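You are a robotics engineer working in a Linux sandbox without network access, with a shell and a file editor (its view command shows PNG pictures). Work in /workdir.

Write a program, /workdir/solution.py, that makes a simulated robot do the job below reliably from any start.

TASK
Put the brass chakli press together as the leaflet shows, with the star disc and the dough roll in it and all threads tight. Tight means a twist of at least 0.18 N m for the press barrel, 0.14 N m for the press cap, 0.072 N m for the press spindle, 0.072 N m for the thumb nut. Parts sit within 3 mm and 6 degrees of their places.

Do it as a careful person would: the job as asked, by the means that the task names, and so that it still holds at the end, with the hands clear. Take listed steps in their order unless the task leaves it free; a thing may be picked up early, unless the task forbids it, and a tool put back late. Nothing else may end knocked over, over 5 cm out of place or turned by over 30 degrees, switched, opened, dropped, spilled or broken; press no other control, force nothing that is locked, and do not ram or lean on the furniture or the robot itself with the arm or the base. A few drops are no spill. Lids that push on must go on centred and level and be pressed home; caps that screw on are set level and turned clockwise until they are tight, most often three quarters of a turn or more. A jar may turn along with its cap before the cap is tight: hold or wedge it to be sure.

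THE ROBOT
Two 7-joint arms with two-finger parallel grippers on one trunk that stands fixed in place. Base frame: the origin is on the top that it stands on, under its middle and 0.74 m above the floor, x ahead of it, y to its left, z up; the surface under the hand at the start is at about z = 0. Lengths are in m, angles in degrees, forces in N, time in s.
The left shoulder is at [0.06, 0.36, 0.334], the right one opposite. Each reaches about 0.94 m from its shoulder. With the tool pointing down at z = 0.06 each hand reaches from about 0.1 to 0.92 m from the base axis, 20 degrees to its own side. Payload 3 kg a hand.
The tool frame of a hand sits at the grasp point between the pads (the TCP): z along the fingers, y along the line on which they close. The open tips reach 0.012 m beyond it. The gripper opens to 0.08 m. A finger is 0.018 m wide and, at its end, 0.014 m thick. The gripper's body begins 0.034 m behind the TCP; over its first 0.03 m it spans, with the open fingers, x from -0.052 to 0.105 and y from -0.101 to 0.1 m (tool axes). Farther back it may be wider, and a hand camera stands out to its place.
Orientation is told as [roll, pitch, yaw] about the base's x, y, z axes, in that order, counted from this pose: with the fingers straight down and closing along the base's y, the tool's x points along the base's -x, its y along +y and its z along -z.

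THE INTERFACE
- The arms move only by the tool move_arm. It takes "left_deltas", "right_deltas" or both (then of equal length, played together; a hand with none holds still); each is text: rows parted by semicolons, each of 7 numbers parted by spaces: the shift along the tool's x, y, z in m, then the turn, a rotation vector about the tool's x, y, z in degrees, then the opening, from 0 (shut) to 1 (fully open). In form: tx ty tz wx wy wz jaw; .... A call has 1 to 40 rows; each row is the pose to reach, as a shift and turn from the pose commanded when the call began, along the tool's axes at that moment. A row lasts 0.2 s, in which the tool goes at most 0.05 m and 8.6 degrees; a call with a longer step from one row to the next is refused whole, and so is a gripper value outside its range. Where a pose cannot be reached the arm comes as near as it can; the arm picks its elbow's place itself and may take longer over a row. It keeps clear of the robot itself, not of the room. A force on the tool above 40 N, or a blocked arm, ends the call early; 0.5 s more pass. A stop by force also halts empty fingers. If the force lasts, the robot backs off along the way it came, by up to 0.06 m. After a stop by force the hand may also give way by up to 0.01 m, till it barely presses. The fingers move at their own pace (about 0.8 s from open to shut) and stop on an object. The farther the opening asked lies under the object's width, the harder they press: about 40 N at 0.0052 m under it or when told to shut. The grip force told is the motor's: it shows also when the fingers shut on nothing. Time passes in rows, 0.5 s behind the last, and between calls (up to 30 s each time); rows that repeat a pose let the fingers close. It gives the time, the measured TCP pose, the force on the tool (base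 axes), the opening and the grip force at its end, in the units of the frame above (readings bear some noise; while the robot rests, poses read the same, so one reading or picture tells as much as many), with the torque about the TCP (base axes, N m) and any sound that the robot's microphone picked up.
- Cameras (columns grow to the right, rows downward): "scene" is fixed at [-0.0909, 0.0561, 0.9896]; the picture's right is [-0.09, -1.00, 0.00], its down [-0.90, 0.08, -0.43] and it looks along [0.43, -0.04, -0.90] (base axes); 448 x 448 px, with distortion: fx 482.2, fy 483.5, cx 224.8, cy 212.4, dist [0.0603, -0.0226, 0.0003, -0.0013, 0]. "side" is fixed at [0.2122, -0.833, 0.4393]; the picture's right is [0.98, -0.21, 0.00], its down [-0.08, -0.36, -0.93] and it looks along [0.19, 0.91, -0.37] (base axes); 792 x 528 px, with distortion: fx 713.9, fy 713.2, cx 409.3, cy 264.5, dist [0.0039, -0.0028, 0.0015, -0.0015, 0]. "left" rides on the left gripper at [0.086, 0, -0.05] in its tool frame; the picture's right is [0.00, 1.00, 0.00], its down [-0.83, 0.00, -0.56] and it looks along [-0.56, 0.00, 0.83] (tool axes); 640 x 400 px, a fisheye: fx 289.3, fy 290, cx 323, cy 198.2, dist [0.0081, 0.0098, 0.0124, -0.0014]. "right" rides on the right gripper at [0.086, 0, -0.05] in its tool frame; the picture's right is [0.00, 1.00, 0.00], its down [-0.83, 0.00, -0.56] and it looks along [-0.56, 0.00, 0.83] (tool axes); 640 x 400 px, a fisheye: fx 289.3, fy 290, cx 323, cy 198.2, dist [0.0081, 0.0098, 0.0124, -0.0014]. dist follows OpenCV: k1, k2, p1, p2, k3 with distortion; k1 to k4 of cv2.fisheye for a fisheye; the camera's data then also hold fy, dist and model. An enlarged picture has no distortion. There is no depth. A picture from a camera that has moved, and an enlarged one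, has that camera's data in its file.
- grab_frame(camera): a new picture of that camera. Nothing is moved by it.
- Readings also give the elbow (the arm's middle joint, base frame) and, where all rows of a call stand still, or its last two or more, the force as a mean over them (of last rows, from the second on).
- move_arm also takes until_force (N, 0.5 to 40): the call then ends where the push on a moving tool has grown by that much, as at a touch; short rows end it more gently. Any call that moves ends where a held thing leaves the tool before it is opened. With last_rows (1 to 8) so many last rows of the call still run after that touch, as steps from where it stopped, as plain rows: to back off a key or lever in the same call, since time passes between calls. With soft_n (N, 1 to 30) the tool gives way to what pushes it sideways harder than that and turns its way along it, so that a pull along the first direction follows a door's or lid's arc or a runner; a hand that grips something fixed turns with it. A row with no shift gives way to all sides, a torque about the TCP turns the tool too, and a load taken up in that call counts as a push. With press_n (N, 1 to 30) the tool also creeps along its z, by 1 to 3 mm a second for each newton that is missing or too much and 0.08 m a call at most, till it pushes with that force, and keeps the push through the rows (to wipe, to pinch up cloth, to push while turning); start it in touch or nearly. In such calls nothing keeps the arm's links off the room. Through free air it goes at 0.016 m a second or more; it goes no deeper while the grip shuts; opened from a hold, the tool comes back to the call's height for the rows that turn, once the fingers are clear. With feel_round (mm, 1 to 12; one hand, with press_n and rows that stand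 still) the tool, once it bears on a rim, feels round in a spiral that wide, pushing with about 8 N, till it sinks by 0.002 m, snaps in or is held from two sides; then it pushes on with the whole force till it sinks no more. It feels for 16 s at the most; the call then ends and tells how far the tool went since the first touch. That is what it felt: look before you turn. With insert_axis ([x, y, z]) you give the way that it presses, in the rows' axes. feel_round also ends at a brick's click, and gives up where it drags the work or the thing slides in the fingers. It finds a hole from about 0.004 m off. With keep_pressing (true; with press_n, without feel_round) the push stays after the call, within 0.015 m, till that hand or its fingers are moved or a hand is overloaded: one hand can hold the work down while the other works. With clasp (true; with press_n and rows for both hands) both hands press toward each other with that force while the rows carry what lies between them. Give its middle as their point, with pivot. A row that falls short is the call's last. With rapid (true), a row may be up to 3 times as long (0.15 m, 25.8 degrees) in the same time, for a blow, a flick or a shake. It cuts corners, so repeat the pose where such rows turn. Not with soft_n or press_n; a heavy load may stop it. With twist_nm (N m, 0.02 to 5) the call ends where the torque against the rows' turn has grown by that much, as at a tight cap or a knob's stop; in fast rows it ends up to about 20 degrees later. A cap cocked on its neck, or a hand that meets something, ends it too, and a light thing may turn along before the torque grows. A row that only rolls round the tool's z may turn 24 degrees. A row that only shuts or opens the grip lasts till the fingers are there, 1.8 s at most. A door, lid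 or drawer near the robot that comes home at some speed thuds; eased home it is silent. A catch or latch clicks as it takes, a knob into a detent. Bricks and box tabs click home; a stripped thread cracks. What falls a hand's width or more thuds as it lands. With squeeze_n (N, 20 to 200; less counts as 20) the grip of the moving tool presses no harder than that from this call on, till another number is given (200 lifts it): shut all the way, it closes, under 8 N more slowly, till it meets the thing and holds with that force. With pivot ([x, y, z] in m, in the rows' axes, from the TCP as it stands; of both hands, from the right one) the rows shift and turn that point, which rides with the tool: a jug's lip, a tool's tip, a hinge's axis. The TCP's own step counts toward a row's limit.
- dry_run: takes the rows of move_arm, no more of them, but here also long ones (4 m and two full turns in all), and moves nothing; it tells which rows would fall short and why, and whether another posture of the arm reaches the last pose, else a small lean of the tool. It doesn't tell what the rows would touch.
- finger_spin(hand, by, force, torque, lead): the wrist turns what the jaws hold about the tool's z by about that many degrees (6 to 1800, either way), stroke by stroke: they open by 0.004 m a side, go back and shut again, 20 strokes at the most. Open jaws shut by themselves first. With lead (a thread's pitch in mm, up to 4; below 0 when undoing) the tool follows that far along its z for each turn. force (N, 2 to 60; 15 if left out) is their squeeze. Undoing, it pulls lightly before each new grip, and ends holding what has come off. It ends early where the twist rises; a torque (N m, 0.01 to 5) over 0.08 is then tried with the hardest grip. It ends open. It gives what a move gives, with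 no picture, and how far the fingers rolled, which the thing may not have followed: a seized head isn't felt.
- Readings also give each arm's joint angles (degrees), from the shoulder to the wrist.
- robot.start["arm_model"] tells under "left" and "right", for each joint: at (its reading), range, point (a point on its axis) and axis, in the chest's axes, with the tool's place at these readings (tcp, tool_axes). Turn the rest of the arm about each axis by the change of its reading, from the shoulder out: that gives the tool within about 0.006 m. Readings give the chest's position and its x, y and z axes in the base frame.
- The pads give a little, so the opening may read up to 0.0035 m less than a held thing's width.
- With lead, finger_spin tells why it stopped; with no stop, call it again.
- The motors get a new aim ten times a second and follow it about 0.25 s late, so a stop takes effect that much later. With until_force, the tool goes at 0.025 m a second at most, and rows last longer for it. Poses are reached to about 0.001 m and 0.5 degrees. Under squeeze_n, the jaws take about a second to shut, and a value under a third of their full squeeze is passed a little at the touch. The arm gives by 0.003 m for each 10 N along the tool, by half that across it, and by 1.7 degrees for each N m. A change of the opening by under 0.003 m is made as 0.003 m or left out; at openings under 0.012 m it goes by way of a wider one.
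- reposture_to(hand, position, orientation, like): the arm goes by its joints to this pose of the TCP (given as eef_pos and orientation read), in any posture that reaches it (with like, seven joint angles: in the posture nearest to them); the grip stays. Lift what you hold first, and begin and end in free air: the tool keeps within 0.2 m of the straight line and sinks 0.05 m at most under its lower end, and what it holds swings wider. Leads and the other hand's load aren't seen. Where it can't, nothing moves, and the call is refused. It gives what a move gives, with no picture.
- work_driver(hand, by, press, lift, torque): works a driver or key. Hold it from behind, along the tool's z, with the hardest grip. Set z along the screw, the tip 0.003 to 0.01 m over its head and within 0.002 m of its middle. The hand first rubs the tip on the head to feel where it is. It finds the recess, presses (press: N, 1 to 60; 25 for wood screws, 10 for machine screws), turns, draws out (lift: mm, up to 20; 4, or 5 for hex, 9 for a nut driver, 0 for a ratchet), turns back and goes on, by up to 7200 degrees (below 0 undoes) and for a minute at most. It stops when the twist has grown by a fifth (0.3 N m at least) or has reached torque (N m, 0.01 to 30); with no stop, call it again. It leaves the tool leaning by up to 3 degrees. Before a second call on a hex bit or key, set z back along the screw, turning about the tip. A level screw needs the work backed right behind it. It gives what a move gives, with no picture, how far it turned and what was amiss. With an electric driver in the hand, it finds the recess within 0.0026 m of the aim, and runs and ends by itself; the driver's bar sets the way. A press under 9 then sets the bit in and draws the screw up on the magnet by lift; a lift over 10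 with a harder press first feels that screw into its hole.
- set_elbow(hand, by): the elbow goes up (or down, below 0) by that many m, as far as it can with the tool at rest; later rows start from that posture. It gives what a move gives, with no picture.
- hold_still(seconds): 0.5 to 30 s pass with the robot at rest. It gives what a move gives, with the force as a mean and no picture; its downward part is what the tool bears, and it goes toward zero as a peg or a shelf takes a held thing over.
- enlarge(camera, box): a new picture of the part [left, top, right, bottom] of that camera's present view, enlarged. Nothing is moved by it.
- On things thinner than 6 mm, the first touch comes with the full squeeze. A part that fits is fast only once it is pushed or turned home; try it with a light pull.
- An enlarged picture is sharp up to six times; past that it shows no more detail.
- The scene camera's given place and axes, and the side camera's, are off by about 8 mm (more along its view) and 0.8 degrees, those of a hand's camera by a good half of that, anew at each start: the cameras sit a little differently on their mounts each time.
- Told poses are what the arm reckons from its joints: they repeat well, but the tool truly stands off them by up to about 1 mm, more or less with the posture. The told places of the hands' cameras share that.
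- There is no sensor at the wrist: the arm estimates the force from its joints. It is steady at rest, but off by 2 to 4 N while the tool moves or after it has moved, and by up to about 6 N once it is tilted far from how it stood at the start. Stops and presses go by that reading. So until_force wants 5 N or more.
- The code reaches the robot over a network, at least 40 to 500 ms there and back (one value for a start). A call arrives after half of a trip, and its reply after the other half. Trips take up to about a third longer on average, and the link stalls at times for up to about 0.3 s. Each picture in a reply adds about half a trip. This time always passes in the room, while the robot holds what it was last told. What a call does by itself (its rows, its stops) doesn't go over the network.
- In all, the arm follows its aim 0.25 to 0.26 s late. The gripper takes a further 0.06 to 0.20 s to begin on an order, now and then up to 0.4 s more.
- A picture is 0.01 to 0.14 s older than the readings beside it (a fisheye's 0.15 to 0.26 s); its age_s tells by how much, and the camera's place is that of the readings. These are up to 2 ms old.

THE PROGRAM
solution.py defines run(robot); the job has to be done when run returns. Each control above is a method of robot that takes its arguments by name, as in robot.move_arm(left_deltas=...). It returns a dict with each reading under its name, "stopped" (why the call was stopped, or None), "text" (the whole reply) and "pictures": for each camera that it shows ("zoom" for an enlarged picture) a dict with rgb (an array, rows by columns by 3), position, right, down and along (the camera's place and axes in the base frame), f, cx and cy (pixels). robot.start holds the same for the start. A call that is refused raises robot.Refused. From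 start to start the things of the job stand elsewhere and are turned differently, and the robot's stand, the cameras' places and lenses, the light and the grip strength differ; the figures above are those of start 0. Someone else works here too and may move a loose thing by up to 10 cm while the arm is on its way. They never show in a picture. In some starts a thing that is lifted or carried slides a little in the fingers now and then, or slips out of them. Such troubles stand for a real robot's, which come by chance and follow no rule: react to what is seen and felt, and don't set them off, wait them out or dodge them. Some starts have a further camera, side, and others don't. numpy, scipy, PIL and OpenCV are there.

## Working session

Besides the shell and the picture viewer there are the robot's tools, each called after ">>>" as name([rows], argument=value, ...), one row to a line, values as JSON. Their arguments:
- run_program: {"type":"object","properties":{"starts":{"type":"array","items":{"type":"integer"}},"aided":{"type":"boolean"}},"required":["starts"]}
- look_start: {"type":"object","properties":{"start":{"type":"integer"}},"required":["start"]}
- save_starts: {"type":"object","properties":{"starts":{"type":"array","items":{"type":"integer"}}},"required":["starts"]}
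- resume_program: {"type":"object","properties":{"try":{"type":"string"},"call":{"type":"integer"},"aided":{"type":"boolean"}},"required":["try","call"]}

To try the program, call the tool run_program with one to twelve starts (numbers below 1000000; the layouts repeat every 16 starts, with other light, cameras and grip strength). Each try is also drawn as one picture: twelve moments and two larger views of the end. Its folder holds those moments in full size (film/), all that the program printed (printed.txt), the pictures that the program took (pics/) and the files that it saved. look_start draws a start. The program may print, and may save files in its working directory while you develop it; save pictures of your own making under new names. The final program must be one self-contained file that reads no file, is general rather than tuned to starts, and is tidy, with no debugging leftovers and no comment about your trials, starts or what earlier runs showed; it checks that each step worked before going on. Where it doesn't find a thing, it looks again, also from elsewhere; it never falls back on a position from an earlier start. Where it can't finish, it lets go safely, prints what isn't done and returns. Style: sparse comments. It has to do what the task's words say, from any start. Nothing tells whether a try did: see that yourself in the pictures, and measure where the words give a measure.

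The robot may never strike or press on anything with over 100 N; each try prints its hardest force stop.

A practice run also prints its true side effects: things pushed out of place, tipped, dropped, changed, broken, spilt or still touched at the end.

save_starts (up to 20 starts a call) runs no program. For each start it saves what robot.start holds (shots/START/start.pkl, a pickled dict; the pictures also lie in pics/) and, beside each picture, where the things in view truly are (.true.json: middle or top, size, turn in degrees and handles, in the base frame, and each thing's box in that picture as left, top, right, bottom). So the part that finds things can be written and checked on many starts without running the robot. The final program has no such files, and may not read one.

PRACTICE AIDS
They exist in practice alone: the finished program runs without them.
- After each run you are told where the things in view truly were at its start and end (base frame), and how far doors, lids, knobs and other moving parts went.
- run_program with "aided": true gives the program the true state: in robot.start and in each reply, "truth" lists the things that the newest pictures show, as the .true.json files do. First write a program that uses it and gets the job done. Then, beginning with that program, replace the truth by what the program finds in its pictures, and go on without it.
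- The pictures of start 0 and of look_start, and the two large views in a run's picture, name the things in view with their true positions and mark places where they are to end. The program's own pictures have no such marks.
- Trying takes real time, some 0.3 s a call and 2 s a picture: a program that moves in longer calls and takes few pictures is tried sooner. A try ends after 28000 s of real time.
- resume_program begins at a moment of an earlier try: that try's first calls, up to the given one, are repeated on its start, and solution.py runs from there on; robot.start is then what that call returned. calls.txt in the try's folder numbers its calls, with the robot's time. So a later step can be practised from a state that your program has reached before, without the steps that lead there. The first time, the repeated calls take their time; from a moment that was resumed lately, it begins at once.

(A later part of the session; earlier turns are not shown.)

```bash
cd /workdir && cat src/d_shapes.py src/e_vision.py src/f_find.py
```

```text
# ---------------------------------------------------------------- the things

def lathe(*profile, x=0.0, sides=60):
    """A convex turned piece from (radius, height) pairs in mm."""
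    a = np.linspace(0, 2 * np.pi, sides, endpoint=False)
    rings = [np.column_stack([x + r * np.cos(a), r * np.sin(a), np.full(sides, z)]) for r, z in profile]
    return np.vstack(rings) * MM, True


def slab(corners, low, high, rounding=0.0):
    a = np.linspace(0, 2 * np.pi, 24 if rounding else 1, endpoint=False)
    rim = (np.array(corners)[:, None] + rounding * np.column_stack([np.cos(a), np.sin(a)])).reshape(-1, 2)
    rim = cv2.convexHull(rim.astype(np.float32))[:, 0]
    return np.vstack([np.column_stack([rim, np.full(len(rim), z)]) for z in (low, high)]) * MM, False


def oblong(x, y):
    return [(x, y), (-x, y), (-x, -y), (x, -y)]


class Shape:
    """A union of convex pieces. Its origin is the middle of its foot and z is its axis.

    With bright, only so many of the pieces have a colour whose edge can be told.
    """

    def __init__(self, name, pieces, middle, bore=(), tint="brass", turned=True, members=(), bright=None):
        self.name, self.tint, self.turned, self.solids = name, tint, turned, pieces
        self.members, self.bright = (self, *members), bright
        self.pieces = [points for points, _ in pieces]
        self.bore = [points for points, _ in bore]
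        self.points = np.vstack(self.pieces)
        self.middle = np.array(middle) * MM
        self.height = self.points[:, 2].max()
        self.reach = norm(self.points - self.middle).max()
        self.blocks = [((p.max(0) + p.min(0)) / 2, (p.max(0) - p.min(0)) / 2, is_round) for p, is_round in pieces]

    def distance(self, points):
        nearest = np.inf
        for centre, half, is_round in self.blocks:
            d = np.abs(points - centre)
            if is_round:
                d, half = np.stack([np.hypot(d[..., 0], d[..., 1]), d[..., 2]], axis=-1), half[1:]
            d = d - half
            nearest = np.minimum(nearest, norm(np.maximum(d, 0)) + np.minimum(d.max(axis=-1), 0))
        return nearest

    def rests(self):
        """The poses in which it lies still on the plane z = 0, with its middle over the origin."""
        found = []
        tilts = np.arange(0.0, 360.0, 1.0)
        heights = np.array([-apply(turn(EX, t), self.points - self.middle)[:, 2].min() for t in tilts])
        for k, tilt in enumerate(tilts):
            around = heights[np.arange(k - 8, k + 9) % len(tilts)]
            if heights[k] <= around.min() and min(around[0], around[-1]) > heights[k] + 0.05 * MM:
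                if tilt <= 180 or not self.turned:
                    found.append(shift(z=heights[k]) @ turn(EX, tilt) @ pose(-self.middle))
        return found


RING = Shape("ring", [lathe((28.4, 0), (29, 0.6), (29, 13.4), (28.4, 14))], (0, 0, 6),
             bore=[lathe((19, 0)), lathe((19, 3)), lathe((25.5, 13.5))])
RING_FACE = Shape("ring", [lathe((29, 13.4), (28.4, 14))], (0, 0, 6), bore=[lathe((19, 3))], tint="lit",
                  members=[RING])
DISC = Shape("star disc", [lathe((24, 0), (24, 2))], (0, 0, 1))
FULL_RING = Shape("ring", RING.solids, (0, 0, 6), members=[RING, DISC])
SPARE = Shape("spare disc", DISC.solids, (0, 0, 1))
BARREL = Shape("barrel", [lathe((24.6, 0), (25, 8), (25, 82), (24.6, 90))], (0, 0, 45))
DOUGH = Shape("dough roll", [lathe((17.5, 0), (19.5, 2.6), (20.4, 25), (19.5, 47.3), (17.8, 49.6))],
              (0, 0, 25), tint="dough")
PISTON = Shape("piston", [lathe((21.5, 0), (21.5, 2.4), (7, 4)), lathe((7, 4), (7, 31.5), (6, 32.5), sides=36)],
               (0, 0, 8.5))
CAP = Shape("cap", [lathe((29, 0), (29, 13.1), (27.4, 14.7)), lathe((11, 14.7), (11, 27), sides=36)], (0, 0, 11))
SPINDLE_HEAD = [lathe((9, 70), (9, 82), sides=36), lathe((4.96, 82), (4.96, 93.5), sides=24),
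                lathe((2.9, 93.5), (2.9, 101.4), sides=24)]
SPINDLE = Shape("spindle", [lathe((4.9, 0), (4.9, 70), sides=24), *SPINDLE_HEAD], (0, 0, 56))
KNOB_PIECE = lathe((6, 8), (8.3, 13.5), (9, 37), (8.3, 40.5), (6, 43), x=60, sides=36)
CRANK = Shape("crank", [slab([(x, side * y) for side in (-1, 1) for x, y in ((-4.3, 6), (12, 5.6), (62, 2.6))], 0, 8, 5),
                        lathe((9.8, 8), (9.8, 11.8), (8.6, 13), sides=36), KNOB_PIECE], (28, 0, 7),
              turned=False, bright=2)
KNOB = Shape("knob", [KNOB_PIECE], (60, 0, 25), members=[CRANK])
NUT = Shape("thumb nut", [lathe((8, 0), (8, 4.2), sides=36), lathe((11.5, 4.2), (11.5, 12.8), (8.9, 17), sides=36)],
            (0, 0, 9.5))

BOARD = Shape("board", [slab(oblong(100, 95), 0, 8, 15)], (0, 0, 4), tint="white", turned=False)
HOLDER = Shape("holder", [lathe((17, 0), (15, 36))], (0, 0, 18), tint="white")
PEDESTAL = Shape("pedestal", [lathe((14, 0), (14, 14))], (0, 0, 7), tint="white")
LEAFLET = Shape("leaflet", [(np.array([(x, y, z) for y in (-0.21, 0.21)
                                       for x, z in ((0, 0), (0.193, 0), (0.19, 0.265))]), False)],
                (96, 0, 0), tint="white", turned=False)
LEAFLET_SLOPE = unit((-0.265, 0, 0.187))


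def stack(parts, name="press"):
    """One shape for parts that stand on a common axis, given with the heights of their feet."""
    solids = [(points + (0, 0, height), is_round) for shape, height in parts for points, is_round in shape.solids]
    heights = np.concatenate([points[:, 2] for points, _ in solids])
    return Shape(name, solids, (0, 0, (heights.min() + heights.max()) / 2 / MM), members=[shape for shape, _ in parts])


@dataclass(eq=False)
class Thing:
    shape: Shape
    where: np.ndarray
    quality: float = 0.0

    @property
    def middle(self):
        return apply(self.where, self.shape.middle)

    @property
    def points(self):
        return apply(self.where, self.shape.points)

    @property
    def top(self):
        return self.points[:, 2].max()

    def moved(self, change):
        return replace(self, where=change @ self.where)

    def turned(self, axis, degrees):
        return self.moved(pose(self.middle) @ turn(axis, degrees) @ pose(-self.middle))

    def distance(self, points):
        local = apply(inverse(self.where), points)
        d = self.shape.distance(local)
        return np.maximum(d, local @ LEAFLET_SLOPE) if self.shape is LEAFLET else d


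# ---------------------------------------------------------------- seeing

def ramp(x, low, high):
    return np.clip((x - low) / (high - low), 0, 1)


def hues(rgb):
    """Yellowness, which wood and white share and brass exceeds, and depth of colour."""
    red, green, blue = np.moveaxis(np.log(cv2.GaussianBlur(rgb.astype(np.float32), (0, 0), 0.7) + 5), -1, 0)
    return 2 * green - red - blue, red - blue


def learn_colours(hand, views):
    upper = np.vstack([v.rgb[:len(v.rgb) * 3 // 5] for v in views])
    yellow, deep = (h[upper.max(axis=2) > 35] for h in hues(upper))
    bright = upper.min(axis=2)[upper.max(axis=2) > 35]
    white = np.median(deep[bright > np.percentile(bright, 93)])
    hand.colours = np.median(yellow), white, np.percentile(deep[deep > white + 0.3], 70)


def likeness(view, tint):
    """For each pixel, how much it looks like brass, dough, the crank's knob or a white board."""
    if not view.maps:
        plain, white, wood = view.hand.colours
        yellow, deep = hues(view.rgb)
        yellow, glare = yellow - plain, view.rgb[..., :2].min(axis=2) > 247
        brass = np.maximum(ramp(yellow, 0.12, 0.4), ramp(deep - wood, 0.3, 0.6) * ramp(yellow, -0.45, -0.3))
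        brass[glare] = np.maximum(brass[glare], 0.6)
        knob = ramp(-cv2.GaussianBlur(yellow, (0, 0), 1.2), 0.1, 0.22) * ramp(deep - white, 0.25, 0.45)
        glow = view.rgb[..., 1] - view.rgb[..., 2].astype(np.float32)
        maps = {"lit": ramp(glow, 0, np.median(glow[brass > 0.9]) + 1 if brass.max() > 0.9 else 80),
                "brass": brass, "dough": ramp(yellow, 0.08, 0.3), "crank": np.maximum(brass, knob), "knob": knob,
                "white": ramp(deep - white, 0.36, 0.14) * (1 - brass), "deep": ramp(deep - white, 0, 2.55)}
        view.maps.update({key: np.uint8(255 * value) for key, value in maps.items()})
    return view.maps[tint]


def sample(picture, pixels):
    flat = np.clip(pixels, -1e4, 1e4).astype(np.float32).reshape(-1, 2)
    padded = np.zeros((-(-len(flat) // 256) * 256 + 256, 2), np.float32)
    padded[:len(flat)] = flat
    values = cv2.remap(picture, padded.reshape(-1, 256, 2), None, cv2.INTER_LINEAR, borderMode=cv2.BORDER_REPLICATE)
    return values.reshape(len(padded), -1)[:len(flat)].reshape(pixels.shape[:-1] + picture.shape[2:]) / np.float32(255)


def hand_boxes(gap):
    """The fingers and the palm, as boxes (low corner, high corner) in the tool's frame."""
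    boxes = [((-0.034, -0.103, -0.11), (0.034, 0.103, -0.0335))]
    for x, y, z in (((0.0098, (-0.001, 0.0145), (-0.009, 0.0125))), (0.0105, (0.002, 0.021), (-0.02, -0.005)),
                    (0.0115, (0.0, 0.028), (-0.036, -0.018))):
        boxes += [((-x, gap / 2 + y[0], z[0]), (x, gap / 2 + y[1], z[1])),
                  ((-x, -gap / 2 - y[1], z[0]), (x, -gap / 2 - y[0], z[1]))]
    return np.array(boxes)


def pierces(eye, points, boxes):
    rays = points - eye
    slowness = 1 / np.where(np.abs(rays) < 1e-9, 1e-9, rays)
    hit = np.zeros(len(points), bool)
    for low, high in boxes:
        a, b = (low - eye) * slowness, (high - eye) * slowness
        enter, leave = np.minimum(a, b).max(axis=1), np.maximum(a, b).min(axis=1)
        hit |= (enter < leave) & (leave > 0) & (enter < 1)
    return hit


def hidden(view, points):
    """Which points the robot itself hides from a view."""
    eye = view.camera[:3, 3]
    to_tool = inverse(view.tool)
    hit = pierces(apply(to_tool, eye), apply(to_tool, points), hand_boxes(view.gap))
    length = norm(points - eye)
    rays = (points - eye) / length[:, None]
    centres, radii = view.shades[:, :3] - eye, view.shades[:, 3]
    ahead = (centres @ view.camera[:3, 2] > 0) & (norm(centres) > radii)
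    for centre, radius in zip(centres[ahead], radii[ahead]):
        along = rays @ centre
        hit |= (along > 0) & (along < length) & (centre @ centre - along ** 2 < radius ** 2)
    return hit


def hull(points, view, camera):
    pixels = view.project(points, camera)
    order = cv2.convexHull(pixels.astype(np.float32), returnPoints=False)[:, 0]
    order = np.append(order, order[0])
    sides = np.diff(pixels[order], axis=0)
    return points[order], pixels[order][:-1], unit(sides[:, ::-1] * (1, -1)), norm(sides)


def outside(pixels, corners, normals):
    return (pixels @ normals.T - np.sum(corners * normals, axis=1)).max(axis=1)


def masks(view, shape):
    """The silhouettes of the other known things, against which no edge can be told."""
    pieces = [apply(t.where, piece) for t in view.others if t.shape not in shape.members for piece in t.shape.pieces]
    return [hull(piece, view, view.camera)[1:3] for piece in pieces
            if np.all((piece - view.camera[:3, 3]) @ view.camera[:3, 2] > 0.01)
            and view.inside(view.project(piece), -len(view.rgb) // 4).any()]


def outline(shape, where, view, camera, count, covers=()):
    """Points on the visible silhouette of a shape, their pixels and outward normals."""
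    solids = [hull(apply(where, piece), view, camera) for piece in shape.pieces]
    bores = [hull(apply(where, loop), view, camera) for loop in shape.bore]
    spacing = max(sum(h[3].sum() for h in solids) / count, 1.0)
    found = []
    for group, sign in ((solids, 1), (bores, -1)):
        for own in group[:shape.bright]:
            corners, _, normals, lengths = own
            ends = np.cumsum(lengths)
            along = np.arange(min(spacing, ends[-1]) / 2, ends[-1], spacing)
            k = np.searchsorted(ends, along)
            points = corners[k + 1] + ((ends[k] - along) / lengths[k])[:, None] * (corners[k] - corners[k + 1])
            pixels = view.project(points, camera)
            keep = view.inside(pixels, 4)
            for other in group:
                if other is not own:
                    keep &= sign * outside(pixels + 0.3 * sign * normals[k], *other[1:3]) > 0
            found.append(np.hstack([points, pixels, sign * normals[k]])[keep])
    found = np.vstack(found)
    for cover in covers:
        found = found[outside(found[:, 3:5], *cover) > 2]
    found = found[~hidden(view, found[:, :3]) & ((found[:, :3] - camera[:3, 3]) @ camera[:3, 2] > 0.02)]
    return found[:, :3], found[:, 3:5], found[:, 5:]


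def find_edges(view, tint, pixels, normals, reach):
    """Along each normal: how far out the thing's edge lies, in pixels, and how clear it is."""
    stride = max(reach / 10, 0.7)
    width = 3
    offsets = stride * np.arange(-np.ceil(reach / stride) - width + 0.5, np.ceil(reach / stride) + width)
    profile = sample(likeness(view, tint), pixels[:, None] + offsets[:, None] * normals[:, None])
    total = np.pad(np.cumsum(profile, axis=1), ((0, 0), (1, 0)))
    drop = (2 * total[:, width:-width] - total[:, :-2 * width] - total[:, 2 * width:]) / width
    places = offsets[width - 1:-width] + stride / 2
    best = np.argmax(drop * np.exp(-0.4 * (places / reach) ** 2), axis=1)
    rows = np.arange(len(pixels))
    edge, clarity = places[best], ramp(drop[rows, best], 0.15, 0.55)
    if stride < 1.5:
        fine = np.arange(-4, 4.1, 0.5)
        colours = sample(view.rgb, pixels[:, None] + (edge[:, None] + fine)[..., None] * normals[:, None])
        slope = norm(colours[:, 3:] - colours[:, :-3])
        middles = (fine[3:] + fine[:-3]) / 2
        peak = np.argmax(slope * np.exp(-0.5 * (middles / 1.8) ** 2), axis=1)
        near = np.abs(middles - middles[peak][:, None]) < 1.1
        weight = near * np.maximum(slope - 0.5 * slope[rows, peak][:, None], 0) + 1e-9
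        edge = edge + weight @ middles / weight.sum(axis=1)
        clarity = clarity * (0.25 + 0.75 * ramp(slope[rows, peak], 0.015, 0.06))
    return edge, clarity


def fit(thing, views, reaches, slack=(0.03, 30.0), wobble=0.3 * MM, count=120, calibrate=False):
    """Moves a thing till its outline meets the edges in all views.

    slack tells how far it may shift (m) and turn (degrees), in all or for each of the base's axes;
    wobble how far each camera may stand off its told place. With calibrate, the mount moves too.
    """
    shape, where = thing.shape, thing.where
    covers = [masks(view, shape) for view in views]
    sigma = np.concatenate([np.broadcast_to(slack[0], 3), np.radians(np.broadcast_to(slack[1], 3)),
                            np.full(3, 0.008), np.full(3, 0.015), np.full(3 * len(views), wobble)])
    if not calibrate:
        sigma[6:12] = 1e-8
    moved = np.zeros(len(sigma))
    support = seen = 0.0
    for reach in reaches:
        middle = apply(where, shape.middle)
        rows, misses, weights, scales, allowed = [], [], [], [], []
        for k, view in enumerate(views):
            camera = pose(moved[12 + 3 * k:15 + 3 * k]) @ view.camera
            scale = view.f / norm(middle - camera[:3, 3])
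            points, pixels, normals = outline(shape, where, view, camera, count, covers[k])
            if len(points) < 5:
                continue
            span = max(reach * scale, 2.5)
            miss, clarity = find_edges(view, shape.tint, pixels, normals, span)
            local = apply(inverse(camera), points)
            pull = view.f / local[:, 2:] * np.column_stack([normals, -np.sum(normals * local[:, :2], 1) / local[:, 2]])
            world = pull @ camera[:3, :3].T
            row = np.zeros((len(points), len(sigma)))
            push = -world @ view.lens[:3, :3]
            row[:, :12] = np.hstack([world, np.cross(points - middle, world),
                                     push, np.cross(apply(inverse(view.lens), points), push)])
            row[:, 12 + 3 * k:15 + 3 * k] = -world
            rows.append(row), misses.append(miss), weights.append(clarity)
            scales.append(np.full(len(points), max(0.3 * span, 0.8)))
            allowed.append(np.full(len(points), max(0.5 * span, 0.6 * MM * scale, 1.3)))
        if not rows:
            return Thing(shape, where, 0.0)
        rows, misses, weights, scales = (np.concatenate(part) for part in (rows, misses, weights, scales))
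        rows, step = rows * sigma, np.zeros(len(sigma))
        for tightness in (2.0, 1.0, 0.7):
            agree = 1 / (1 + ((misses - rows @ step) / (tightness * scales)) ** 2) ** 2
            weighted = rows.T * (weights * agree * 40 / count / scales ** 2)
            step = np.linalg.solve(weighted @ rows + np.eye(len(sigma)), weighted @ misses - moved / sigma)
        support = np.sum((weights > 0.2) * (np.abs(misses - rows @ step) < np.concatenate(allowed)))
        seen = len(misses)
        step *= sigma
        moved += step
        where = pose(middle) @ twist(step[:6]) @ pose(-middle) @ where
        if calibrate:
            views[0].hand.mount = views[0].hand.mount @ twist(step[6:12])
    return Thing(shape, where, support / max(seen, 0.3 * count))


COARSE = np.array([9, 7, 5, 4, 3, 2, 1.5]) * MM
FINE = np.array([4, 3, 2, 1.4, 1, 0.7, 0.5, 0.4]) * MM


def open_centre(disc, views):
    """How much of a disc's middle is cut out."""
    a = np.linspace(0, 2 * np.pi, 16, endpoint=False)
    spots = apply(disc.where, [(r * np.cos(b), r * np.sin(b), DISC.height / 2) for r in (2 * MM, 4 * MM) for b in a])
    values = [sample(likeness(v, "brass"), v.project(spots)).mean() for v in views
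              if v.inside(v.project(spots)).all() and not hidden(v, spots).any()]
    return 1 - np.median(values) if values else 0.0


def bead_lead(barrel, views):
    """By how many times the shading is rougher at the barrel's upper end, where the bead belongs."""
    roughness = np.full(2, 0.003)
    for view in views:
        eye = apply(inverse(barrel.where), view.camera[:3, 3])
        around = np.arctan2(eye[1], eye[0]) + np.radians(np.arange(-50, 51, 4))[:, None]
        band = np.arange(10.5, 21, 0.5)
        for end, heights in enumerate((band, 90 - band)):
            spots = np.stack(np.broadcast_arrays(25 * np.cos(around), 25 * np.sin(around), heights), axis=-1) * MM
            shade = sample(cv2.GaussianBlur(view.rgb, (0, 0), 1), view.project(apply(barrel.where, spots)))
            shade = cv2.blur(np.log(shade.sum(axis=-1) + 0.05), (1, 5))
            roughness[end] += np.median(np.abs(shade[:, 4:] - 2 * shade[:, 2:-2] + shade[:, :-4]).mean(axis=1))
    return roughness[1] / roughness[0]


# ---------------------------------------------------------------- finding things in wide views

class Plan:
    """The table top seen from above, as a grid on which the views vote."""

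    def __init__(self, views, low, high, cell):
        self.views, self.low, self.cell = views, np.array(low), cell
        axes = [np.arange(a, b, cell) for a, b in zip(low, high)]
        self.grid = np.stack(np.meshgrid(*axes, indexing="ij"), axis=-1)
        self.layers = {}

    def layer(self, tint, z, blind=None):
        """How well the views agree that the tint fills each cell at this height."""
        if (tint, z) not in self.layers:
            points = np.column_stack([self.grid.reshape(-1, 2), np.full(self.grid[..., 0].size, z)])
            total, count = np.zeros(len(points)), np.zeros(len(points))
            for view in self.views:
                pixels = view.project(points)
                seen = view.inside(pixels, 1)
                seen[seen] = ~hidden(view, points[seen])
                if tint == "bare":
                    value = np.maximum(*(sample(likeness(view, t), pixels[seen]) for t in ("white", "brass")))
                else:
                    value = sample(likeness(view, tint), pixels[seen])
                total[seen] += value
                count[seen] += 1
            agreed = (total / np.maximum(count, 1)) ** 3 * (count >= min(2, len(self.views)))
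            if blind is not None:
                agreed *= blind.distance(points) > 0.004
            self.layers[tint, z] = agreed.reshape(self.grid.shape[:2]).astype(np.float32)
        return self.layers[tint, z]

    def match(self, shape, where, heights, tint, band, blind=None):
        """For each cell, how well a shape set there is filled inside and free around."""
        n = int(np.ceil((norm(apply(where, shape.points)[:, :2]).max() + band) / self.cell))
        patch = np.stack(np.meshgrid(*[np.arange(-n, n + 1) * self.cell] * 2, indexing="ij"), axis=-1)
        score, inner, outer = [], 0, 0
        for z in heights:
            local = apply(inverse(where), np.dstack([patch, np.full(patch.shape[:2], z)]))
            filled = shape.distance(local) < 0.3 * self.cell
            if shape.bore:
                filled &= norm(local[..., :2]) > 0.019
            around = cv2.distanceTransform(np.uint8(~filled), cv2.DIST_L2, 3) * self.cell
            free = (around > 1.1 * self.cell) & (around < band + self.cell)
            score.append((self.layer(tint, z, blind), filled, free))
            inner, outer = inner + filled.sum(), outer + free.sum()
        return sum(cv2.filter2D(layer, -1, np.float32(filled / max(inner, 1) - 0.8 * free / max(outer, 1)),
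                                borderType=cv2.BORDER_CONSTANT) for layer, filled, free in score)

    def peaks(self, scores, poses, count, apart):
        best, which = np.max(scores, axis=0), np.argmax(scores, axis=0)
        found = []
        for _ in range(count):
            cell = np.unravel_index(best.argmax(), best.shape)
            if best[cell] < 0.12:
                break
            found.append((best[cell], shift(*self.grid[cell]) @ poses[which[cell]]))
            best[norm(self.grid - self.grid[cell]) < apart] = -1
        return found


FLAT = ((0.03, 0.03, 0.0005), (0.05, 0.05, 10))


def find_furniture(views):
    """The leaflet on its easel and the two boards."""
    plan = Plan(views, (0.05, -0.55), (0.75, 0.6), 6 * MM)
    poses = [turn(EZ, yaw) for yaw in range(-30, 31, 3)]
    found = plan.peaks([plan.match(LEAFLET, p, [0.002], "bare", 0.02) for p in poses], poses, 2, 0.05)
    leaflets = [fit(Thing(LEAFLET, where), views, 2 * COARSE, FLAT, 1 * MM) for _, where in found]
    if not leaflets:
        raise Trouble("the leaflet is not in sight")
    leaflet = max(leaflets, key=lambda t: t.quality)
    plan.layers.clear()
    poses = [turn(EZ, yaw) for yaw in range(-90, 90, 5)]
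    scores = [plan.match(BOARD, p, [0.006], "bare", 0.015, leaflet) for p in poses]
    boards = [max((fit(Thing(BOARD, where @ turn(EZ, yaw)), views, 1.5 * COARSE, FLAT, 1 * MM) for yaw in (0, 90)),
                  key=lambda t: t.quality) for _, where in plan.peaks(scores, poses, 2, 0.2)]
    return leaflet, boards


def ground(boards, points):
    """The height of whatever flat top lies under the points."""
    points = np.array(points, float)
    points[..., 2] = BOARD.height / 2
    return BOARD.height * np.any([np.zeros(points.shape[:-1], bool)] + [b.distance(points) < 0 for b in boards], axis=0)


def filling(thing, views, tint):
    """The mean likeness of a tint inside a thing's silhouette."""
    inner = np.vstack([p[::7] * 0.75 + 0.25 * p.mean(axis=0) for p in thing.shape.pieces[:thing.shape.bright]])
    if thing.shape.bore:
        inner[:, :2] = unit(inner[:, :2]) * 0.025
    points = apply(thing.where, inner)
    values = []
    for view in views:
        pixels = view.project(points)
        seen = view.inside(pixels) & ~hidden(view, points)
        for cover in masks(view, thing.shape):
            seen &= outside(pixels, *cover) > 0
        values += list(sample(likeness(view, tint), pixels[seen]))
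    return np.mean(values) if values else 0.0


def judge(thing, views):
    """Weighs a fit's edges by how well its colour suits the part."""
    suits = ramp(filling(thing, views, thing.shape.tint), 0.2, 0.8)
    if thing.shape is CRANK:
        knob = Thing(KNOB, thing.where)
        suits *= 0.5 + 0.5 * ramp(filling(knob, views, "knob") - 0.3 * filling(knob, views, "white"), 0.0, 0.25)
    return replace(thing, quality=thing.quality * suits)


def candidates(plan, shape, leaflet, boards, count=3):
    """Fits of a part at the likeliest places, for each way in which it can rest."""
    found = []
    rests = shape.rests()
    lifts = [0.004] * len(rests)
    if shape is DISC:
        rests, lifts = [rests[0]] * 2, [0.004, BOARD.height + PEDESTAL.height]
    if shape is SPINDLE:
        lifts[0] = BOARD.height
    for rest, lift in zip(rests, lifts):
        on_axis = shape.turned and abs(rest[2, 2]) > 0.99
        poses = [shift(z=lift) @ turn(EZ, yaw) @ rest for yaw in ([0] if on_axis else range(0, 360, 15))]
        top = apply(poses[0], shape.points)[:, 2].max()
        heights = [z for z in (0.005, 0.011, 0.017, 0.023, 0.032, 0.044, 0.06, 0.08, 0.1) if lift < z < top]
        if shape is SPINDLE and on_axis:
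            heights = [z for z in heights if z > 0.05]
        tint = "crank" if shape is CRANK else shape.tint
        scores = [plan.match(shape, p, heights, tint, 0.006, leaflet) for p in poses]
        peaks = plan.peaks(scores, poses, count + 2 * (shape is DISC) + on_axis, 0.025)
        for score, where in peaks:
            if score > 0.5 * peaks[0][0]:
                thing = Thing(shape, where)
                ways = [thing] + [thing.turned(EZ, 180)] * (shape is CRANK)
                found += [refit(way, plan.views, boards) for way in ways]
    return found


def refit(thing, views, boards):
    near = sorted(views, key=lambda v: norm(v.camera[:3, 3] - thing.middle))
    near = [v for v in near if v.inside(v.project(thing.middle), 5) and not hidden(v, thing.middle[None])[0]][:4]
    thing = judge(fit(thing, near, COARSE, (0.01, 15), 0.7 * MM, 60), near)
    points = apply(thing.where, thing.shape.points)
    air = np.min(points[:, 2] - ground(boards, points))
    afloat = abs(air) > 0.005 and not (thing.shape is DISC and abs(air - PEDESTAL.height) < 0.004)
    return replace(thing, quality=thing.quality * (0.5 if afloat else 1) * (len(near) > 1))


def overlap(a, b):
    """How deep two things stand in each other."""
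    if norm(a.middle - b.middle) > a.shape.reach + b.shape.reach:
        return 0.0
    if norm(a.middle - b.middle) < 0.014:
        return np.inf
    return -min(x.distance(np.vstack([apply(y.where, y.shape.points[::5]), y.middle])).min() for x, y in ((a, b), (b, a)))


def choose(found, wanted, known=()):
    """The best fits that do not stand in each other, as many of each shape as wanted."""
    chosen = []
    for thing in sorted(found, key=lambda t: -t.quality * t.shape.reach ** 0.15):
        room = wanted.count(thing.shape) > sum(t.shape is thing.shape for t in chosen)
        if room and thing.quality > 0.25 and all(overlap(thing, t) < 0.004 for t in [*chosen, *known]):
            chosen.append(thing)
    return chosen
```

```bash
cd /workdir && cat src/g_motion.py src/h_grips.py
```

```text
# ---------------------------------------------------------------- keeping clear

def hand_balls(gap):
    """The gripper as balls (x, y, z, radius) in the tool's frame; the pads come first."""
    half = gap / 2 / MM
    pads = [(x, side * (half + y), z, 3) for side in (-1, 1) for x in (-6, 0, 6) for y in (3, 11) for z in (9, 2, -5)]
    rest = [(x, side * (half + y), z, 7) for side in (-1, 1) for x in (-4, 4)
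            for y, z in ((13, -13), (15, -21), (10, -29), (20, -29))]
    rest += [(0, y, z, 21) for y in range(-80, 81, 20) for z in (-55, -95)]
    rest += [(x, y, -44, 10) for x in (-11, 11) for y in range(-91, 92, 14)]
    rest += [(x, y, z, 14) for x in (-18, 18) for y in (-36, -12, 12, 36) for z in (-52, -80)]
    rest += [(-43, y, z, 9) for y in (-7, 7) for z in (-52, -78)]
    rest += [(93, 0, -61, 25), (62, 0, -78, 12), (42, 0, -85, 12), (-40, 35, -135, 28), (-40, -35, -135, 28)]
    return np.array(pads + rest) * MM


PAD_BALLS = 36
POST = np.array([(0.02, 0, 0.04, 0.07), (0.035, 0, 0.09, 0.05)] + [(0, 0, z, 0.045) for z in np.arange(0.12, 0.9, 0.04)])


def between(points, radii, balls):
    squares = np.sum(points ** 2, -1)[..., None] + np.sum(balls[:, :3] ** 2, -1) - 2 * points @ balls[:, :3].T
    return (np.sqrt(np.maximum(squares, 0)) - balls[:, 3]).min(axis=-1) - radii


class Room:
    """What is known to stand on the table, and the ways round it."""

    def __init__(self, hands):
        self.hands = hands
        self.leaflet = None
        self.boards, self.stands, self.things, self.press = [], [], [], []
        self.solid = np.vstack([POST] + [hand.arm.column for hand in hands])

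    def clearance(self, points, radii, skip=(), floor=True):
        """The least distance of each set of balls from the table, the robot's trunk and all things."""
        radii = np.broadcast_to(radii, points.shape[:-1])
        room = np.minimum(points[..., 2] - radii if floor else np.inf, between(points, radii, self.solid))
        if self.leaflet is not None:
            unseen_corner = np.maximum(0.38 - points[..., 0], 0.55 - np.abs(points[..., 1]))
            behind_leaflet = self.leaflet.middle[0] + 0.09 - points[..., 0]
            room = np.minimum(room, np.minimum(unseen_corner, behind_leaflet) - radii)
        for thing in [self.leaflet, *self.boards, *self.stands, *self.things, *self.press]:
            if thing is not None and thing.shape not in skip:
                near = norm(points - thing.middle) - radii < thing.shape.reach + 0.1
                room[near] = np.minimum(room[near], thing.distance(points[near]) - radii[near])
        return room.min(axis=-1)

    def tool_clearance(self, tools, gap, load=None, skip=()):
        balls = hand_balls(gap)
        if load is not None:
            points = apply(load.where, load.shape.points[::9])
            balls = np.vstack([balls, np.column_stack([points, np.zeros(len(points))])])
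        tools = np.asarray(tools)
        return np.concatenate([self.clearance(balls[:, :3] @ part[:, :3, :3].transpose(0, 2, 1) + part[:, None, :3, 3],
                                              balls[:, 3], skip) for part in np.array_split(tools, len(tools) // 200 + 1)])

    def arm_clearance(self, hand, postures, planning=False):
        """How far an arm stays from the room, itself and the other arm, which plans take as parked."""
        arm, other = hand.arm, hand.other
        idle = other.parked if planning else other.joints
        links, tools = arm.balls(postures), arm.forward(postures)
        balls = hand_balls(FULL_GAP)[PAD_BALLS::3]
        palm = balls[:, :3] @ tools[:, :3, :3].transpose(0, 2, 1) + tools[:, None, :3, 3]
        outer = arm.link_of > 3
        room = self.clearance(links[:, outer], arm.radii[outer])
        room = np.minimum(room, between(links, arm.radii, POST).min(axis=1))
        neighbour = np.vstack([other.bulk(idle), np.c_[apply(other.arm.forward(idle)[0], balls[:, :3]), balls[:, 3]]])
        for points, radii in ((links, arm.radii), (palm, balls[:, 3])):
            room = np.minimum(room, between(points, radii, neighbour).min(axis=1) - 0.025)
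        inner = slice(0, 11)
        own = norm(palm[:, :, None] - links[:, None, inner]) - balls[:, 3, None] - arm.radii[inner]
        return np.minimum(room, own.min(axis=(1, 2)))

    def postures(self, hand, paths, near=None):
        """For each path of tool poses the easiest clear postures along it, and a cost (inf where there are none)."""
        paths = np.asarray(paths)
        q, cost = hand.arm.postures(paths[:, 0])
        kinds = cost.shape[1]
        q, cost = q.reshape(-1, 7), cost.ravel()
        if near is not None:
            cost = cost + norm((q - near) * (1, 1, 1, 1, 1, 1, 0.4)) / 150
        along = np.repeat(q[:, None], paths.shape[1], axis=1)
        for k in range(paths.shape[1]):
            live = np.flatnonzero(np.isfinite(cost))
            if len(live) == 0:
                break
            if k:
                along[live, k], reached = hand.arm.solve(paths[live // kinds, k], along[live, k - 1], rounds=8)
                fine = reached & (hand.arm.margin(along[live, k]).min(axis=1) > 2.5)
                cost[live] += np.where(fine, np.maximum(0, hand.arm.strain(along[live, k]) - cost[live]), np.inf)
            room = self.arm_clearance(hand, along[live, k], planning=True)
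            cost[live] += np.where(room > 0.004, 1 - ramp(room, 0.004, 0.03), np.inf)
        best = cost.reshape(-1, kinds).argmin(axis=1) + kinds * np.arange(len(paths))
        return along[best], cost[best]

    def passable(self, hand, a, b, margin):
        count = int(np.abs(b - a).max() / 2.5) + 2
        postures = np.linspace(a, b, count)
        tools = hand.arm.forward(postures)
        places = tools[:, :3, 3]
        needed = np.minimum(margin + 0.1 * norm(places - places[0]), margin + 0.1 * norm(places - places[-1]))
        return bool(np.all(self.tool_clearance(tools, hand.opening, hand.load) >= np.minimum(needed, 0.025))
                    and np.all(self.arm_clearance(hand, postures) >= min(margin, 0.002)))

    def route(self, hand, goal):
        """Postures that lead to the goal without a touch, by the shortest of some ways."""
        start = hand.joints
        ends = hand.arm.forward(np.array([start, goal]))
        margin = min(0.008, self.tool_clearance(ends, hand.opening, hand.load).min() - 0.002,
                     self.arm_clearance(hand, np.array([start, goal])).min() - 0.002)
        if self.passable(hand, start, goal, margin):
            return [goal]
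        stops = []
        for q, tool in zip((start, goal), ends):
            raised = np.array([shift(z=rise) @ tool for rise in (0.05, 0.12, 0.22)])
            found, reached = hand.arm.solve(raised, np.tile(q, (3, 1)), 0.5, 20)
            stops.append([q] + list(found[reached]))
        middle = ends[:, :3, 3].mean(axis=0)
        spots = [(x, y, z) for x in (0.3, 0.42) for y in (middle[1], *ends[:, 1, 3]) for z in (0.3, 0.42)]
        found, cost = self.postures(hand, [[pointing_down(spot, 0)] for spot in spots])
        overhead = [np.append(q[0, :6], (start[6] + goal[6]) / 2) for q in found[np.isfinite(cost)]]
        ways = [[start, a, *via, b, goal] for a in stops[0] for b in stops[1] for via in [[]] + [[q] for q in overhead]]
        tested = {}
        for way in sorted(ways, key=lambda w: sum(d + 25 * (d > 0) for d in np.abs(np.diff(w, axis=0)).max(axis=1))):
            legs = [(a, b) for a, b in zip(way, way[1:]) if a is not b]
            for a, b in legs:
                if (id(a), id(b)) not in tested:
                    tested[id(a), id(b)] = self.passable(hand, a, b, margin)
                if not tested[id(a), id(b)]:
                    break
            else:
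                return [b for _, b in legs]
        raise Trouble(f"no clear way for the {hand.name} arm")

    def drive(self, hand, goal):
        if np.abs(goal - hand.joints).max() > (3.0 if goal is hand.parked else 0.3):
            for posture in self.route(hand, goal):
                hand.repose(posture)

    def travel(self, hand, goal):
        self.drive(hand.other, hand.other.parked)
        self.drive(hand, goal)

    def look(self, hand, points, margin):
        holders = [t for t in self.stands if t.shape is HOLDER]
        return hand.look(points, margin, [*self.things, *self.press, *holders])

    def vantage(self, hand, eyes, target):
        """The easiest clear posture in which the camera looks at the target from one of the given places."""
        tools = np.array([frame(eye, np.subtract(target, eye)) @ turn(EZ, roll) @ turn(EX, -10) @ inverse(LENS)
                          for eye in eyes for roll in range(0, 360, 30)])
        tools = tools[self.tool_clearance(tools, hand.opening, hand.load) > 0.02]
        if len(tools):
            found, cost = self.postures(hand, tools[:, None], hand.joints)
            cost = cost + (angle(tools[:, :3, 2], -EZ) / 45) ** 2
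            if np.isfinite(cost.min()):
                return found[cost.argmin(), 0]
        raise Trouble(f"the {hand.name} camera cannot get to look there")


# ---------------------------------------------------------------- choosing grips

@dataclass(eq=False)
class Grip:
    """The tool on a part: turned round the part's axis, then slanted off it about the closing line."""
    where: np.ndarray
    width: float
    around: float
    slant: float
    cost: float


def grips(width, height, slants=(0,), backs=(0,), arounds=range(0, 360, 15), x=0):
    return [Grip(shift(x * MM, 0, height * MM) @ turn(EZ, around) @ turn(EY, slant) @ pose(axes=TOOL_DOWN)
                 @ shift(z=-back * MM), width * MM, around, slant, back / 6)
            for around in arounds for slant in slants for back in backs]


def either_way(low, high):
    return [sign * slant for slant in range(low, high + 1, 5) for sign in (-1, 1)]


WORKING_GRIPS = {
    DISC: grips(48, 10), BARREL: grips(50, 78), DOUGH: grips(39.5, 48), PISTON: grips(14, 35), CAP: grips(22, 28.5),
    SPINDLE: grips(18, 79), CRANK: grips(20, 14, arounds=(0, 180)), NUT: grips(23, 14.5), RING: grips(58, 14),
}
RIGHTING_GRIPS = {
    BARREL: grips(50, 74, either_way(25, 70)) + grips(50, 16, either_way(110, 155)),
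    DOUGH: grips(40.5, 31, either_way(0, 75)),
    PISTON: grips(14, 24, either_way(0, 110), (0, 3, 6)),
    CAP: grips(58, 7, either_way(0, 180), (0, 3, 6)),
    SPINDLE: grips(18, 76, either_way(25, 75), (0, 3, 6)),
    CRANK: grips(17.5, 30, either_way(0, 130), (0, 3, 6), x=60),
    NUT: grips(23, 9, either_way(0, 180), (0, 3, 6)),
    DISC: [], RING: grips(58, 7, either_way(0, 180), (0, 3, 6)),
}
MAY_LEAN = {BARREL: 5, DOUGH: 10, PISTON: 25, CAP: 25, SPINDLE: 0, CRANK: 20, NUT: 20, RING: 20}
APPROACH = 0.05


@dataclass
class Pick:
    cost: float
    grip: Grip
    opening: float
    hand: Hand = None
    postures: np.ndarray = None


def tidy_frame(thing):
    """Gives a round part the frame whose x points highest, so that grips square to the table are among its grips."""
    if not thing.shape.turned:
        return thing
    where = thing.where
    if thing.shape is DOUGH and where[2, 2] < -0.5:
        where = flipped(thing).where
    return replace(thing, where=frame(where[:3, 3], where[:3, 2], EZ if abs(where[2, 2]) < 0.97 else EX))


def flipped(thing):
    middle = shift(z=thing.shape.height / 2)
    return replace(thing, where=thing.where @ middle @ turn(EX, 180) @ inverse(middle))


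def clear_picks(room, thing, choice):
    """The grips that the open hand can get to without a touch, the best first."""
    choice = [g for g in choice if (thing.where @ g.where)[2, 2] < -0.45 and abs((thing.where @ g.where)[2, 1]) < 0.55]
    picks = []
    for spare, extra in ((0.016, 0.0), (0.008, 0.8)):
        for width in {g.width for g in choice}:
            group, opening = [g for g in choice if g.width == width], min(width + spare, FULL_GAP)
            tools = np.array([thing.where @ g.where for g in group])
            near = room.tool_clearance(tools, opening)
            live = np.flatnonzero(near > 0.0012)
            for back in (0.015, 0.03, APPROACH):
                if len(live):
                    near[live] = np.minimum(near[live], room.tool_clearance(tools[live] @ shift(z=-back), opening))
            picks += [Pick(g.cost + extra + 2 * (1 - ramp(d, 0.001, 0.007)) + 3 * abs(t[2, 1]) + (t[2, 2] + 1), g, opening)
                      for g, d, t in zip(group, near, tools) if d > 0.0012]
    return sorted(picks, key=lambda p: p.cost)


def reachable_picks(room, thing, picks, hands, busy):
    """The picks with the hand and the postures for each, the best first."""
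    found = []
    for hand in hands if picks else ():
        tools = [thing.where @ p.grip.where for p in picks]
        postures, costs = room.postures(hand, [[t @ shift(z=-APPROACH), t, shift(z=0.07) @ t] for t in tools])
        found += [replace(p, cost=p.cost + cost + 0.5 * (hand is not busy), hand=hand, postures=q)
                  for p, q, cost in zip(picks, postures, costs) if np.isfinite(cost)]
    return sorted(found, key=lambda p: p.cost)


def grounded(shape, where):
    """The same pose with the part's middle over the origin and its lowest point at z = 0."""
    middle = apply(where, shape.middle)
    return shift(-middle[0], -middle[1], -apply(where, shape.points)[:, 2].min()) @ where


def way_to_set_down(shape, grip, tilt):
    """The pose nearest to a tilt at which the part can be let go with the hand clear of a flat top, and its lean."""
    balls = hand_balls(min(grip.width + 0.016, FULL_GAP))
    for leaning in range(0, MAY_LEAN[shape] + 1, 5):
        where = grounded(shape, turn(EY, -np.sign(grip.slant) * (tilt + leaning)) @ turn(EZ, -grip.around))
        tool = where @ grip.where
        if tool[2, 2] < -0.4 and np.min(apply(tool, balls[:, :3])[:, 2] - balls[:, 3]) > 0.002:
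            return where, leaning
    return None, np.inf


def free_spots(room, shape):
    """Level places with room round them to set a part down and take it again from above."""
    spots = np.array([(x, y, 0.0) for x in np.arange(0.17, 0.45, 0.02) for y in np.arange(-0.36, 0.37, 0.02)])
    spread = norm((shape.points - shape.middle)[:, :2]).max()
    rim = np.array([(np.cos(a), np.sin(a), 0) for a in np.linspace(0, 2 * np.pi, 12, endpoint=False)])
    heights = ground(room.boards, spots[:, None] + (spread + 0.008) * rim)
    spots[:, 2] = heights[:, 0]
    space = room.clearance(spots[:, None] + (0, 0, 0.02), 0.0, [BOARD, shape], floor=False) - spread
    keep = (np.ptp(heights, axis=1) == 0) & (space > 0.02)
    return spots[keep], 2 * (1 - ramp(space[keep], 0.02, 0.07))


def plan_set_down(room, pick, thing, where):
    """Where on the table the held part is best set down in that pose: the place, the postures and a cost."""
    spots, costs = free_spots(room, thing.shape)
    costs = costs + 4 * norm(spots - thing.middle) + 6 * np.maximum(0, norm(spots[:, :2] - (0.3, 0)) - 0.15)
    order = np.argsort(costs)[:36]
    places = np.array([pose(spots[k]) @ turn(EZ, yaw) @ where for k in order for yaw in range(0, 360, 30)])
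    if not len(places):
        return None, None, np.inf
    tools = places @ pick.grip.where
    near = np.minimum(*(room.tool_clearance(tools @ shift(z=-back), pick.opening, skip=[thing.shape]) for back in (0, APPROACH)))
    start = thing.where @ pick.grip.where
    swing = norm(rotvec(start[:3, :3].T @ tools[:, :3, :3]))
    costs = np.where(near > 0.0015, np.repeat(costs[order], 12) + 2 * (1 - ramp(near, 0.002, 0.012)) + 0.3 * swing, np.inf)
    costs = costs.reshape(-1, 12)
    best = [12 * spot + yaw for yaw in range(12) for spot in np.argsort(costs[:, yaw])[[0, len(costs) // 4]]
            if np.isfinite(costs[spot, yaw])]
    if not best:
        return None, None, np.inf
    paths = [[shift(z=0.04) @ tools[k], tools[k], tools[k] @ shift(z=-APPROACH)] for k in best]
    postures, strain = room.postures(pick.hand, paths, pick.postures[-1])
    total = costs.ravel()[best] + strain
    return places[best[total.argmin()]], postures[total.argmin()], total.min()


def plan_righting(room, thing, hands, busy):
    """A pick and a place that leave the part upright, or else on its side if it stands on its head."""
    things = [thing] + [tidy_frame(flipped(thing))] * int(thing.shape is DOUGH and abs(thing.where[2, 2]) < 0.5)
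    for tilt in (0, 90)[:1 + int(lean(thing.where) > 120)]:
        found = []
        for variant in things:
            picks, ways = clear_picks(room, variant, RIGHTING_GRIPS[thing.shape]), {}
            for pick in picks:
                ways[pick.grip], leaning = way_to_set_down(thing.shape, pick.grip, tilt)
                pick.cost += leaning / 8
            picks = sorted((p for p in picks if np.isfinite(p.cost)), key=lambda p: p.cost)
            picks = picks[:8] + picks[8:72:4]
            found += [(p, variant, ways[p.grip]) for p in reachable_picks(room, variant, picks, hands, busy)]
        plans = []
        for pick, variant, where in sorted(found, key=lambda f: f[0].cost)[:10]:
            place, postures, cost = plan_set_down(room, pick, variant, where)
            if np.isfinite(cost):
                plans.append((pick.cost + cost, variant, pick, place, postures))
            if len(plans) == 3:
                break
        if plans:
            return min(plans, key=lambda p: p[0])[1:]
    raise Trouble(f"the {thing.shape.name} cannot be taken where it lies")
```

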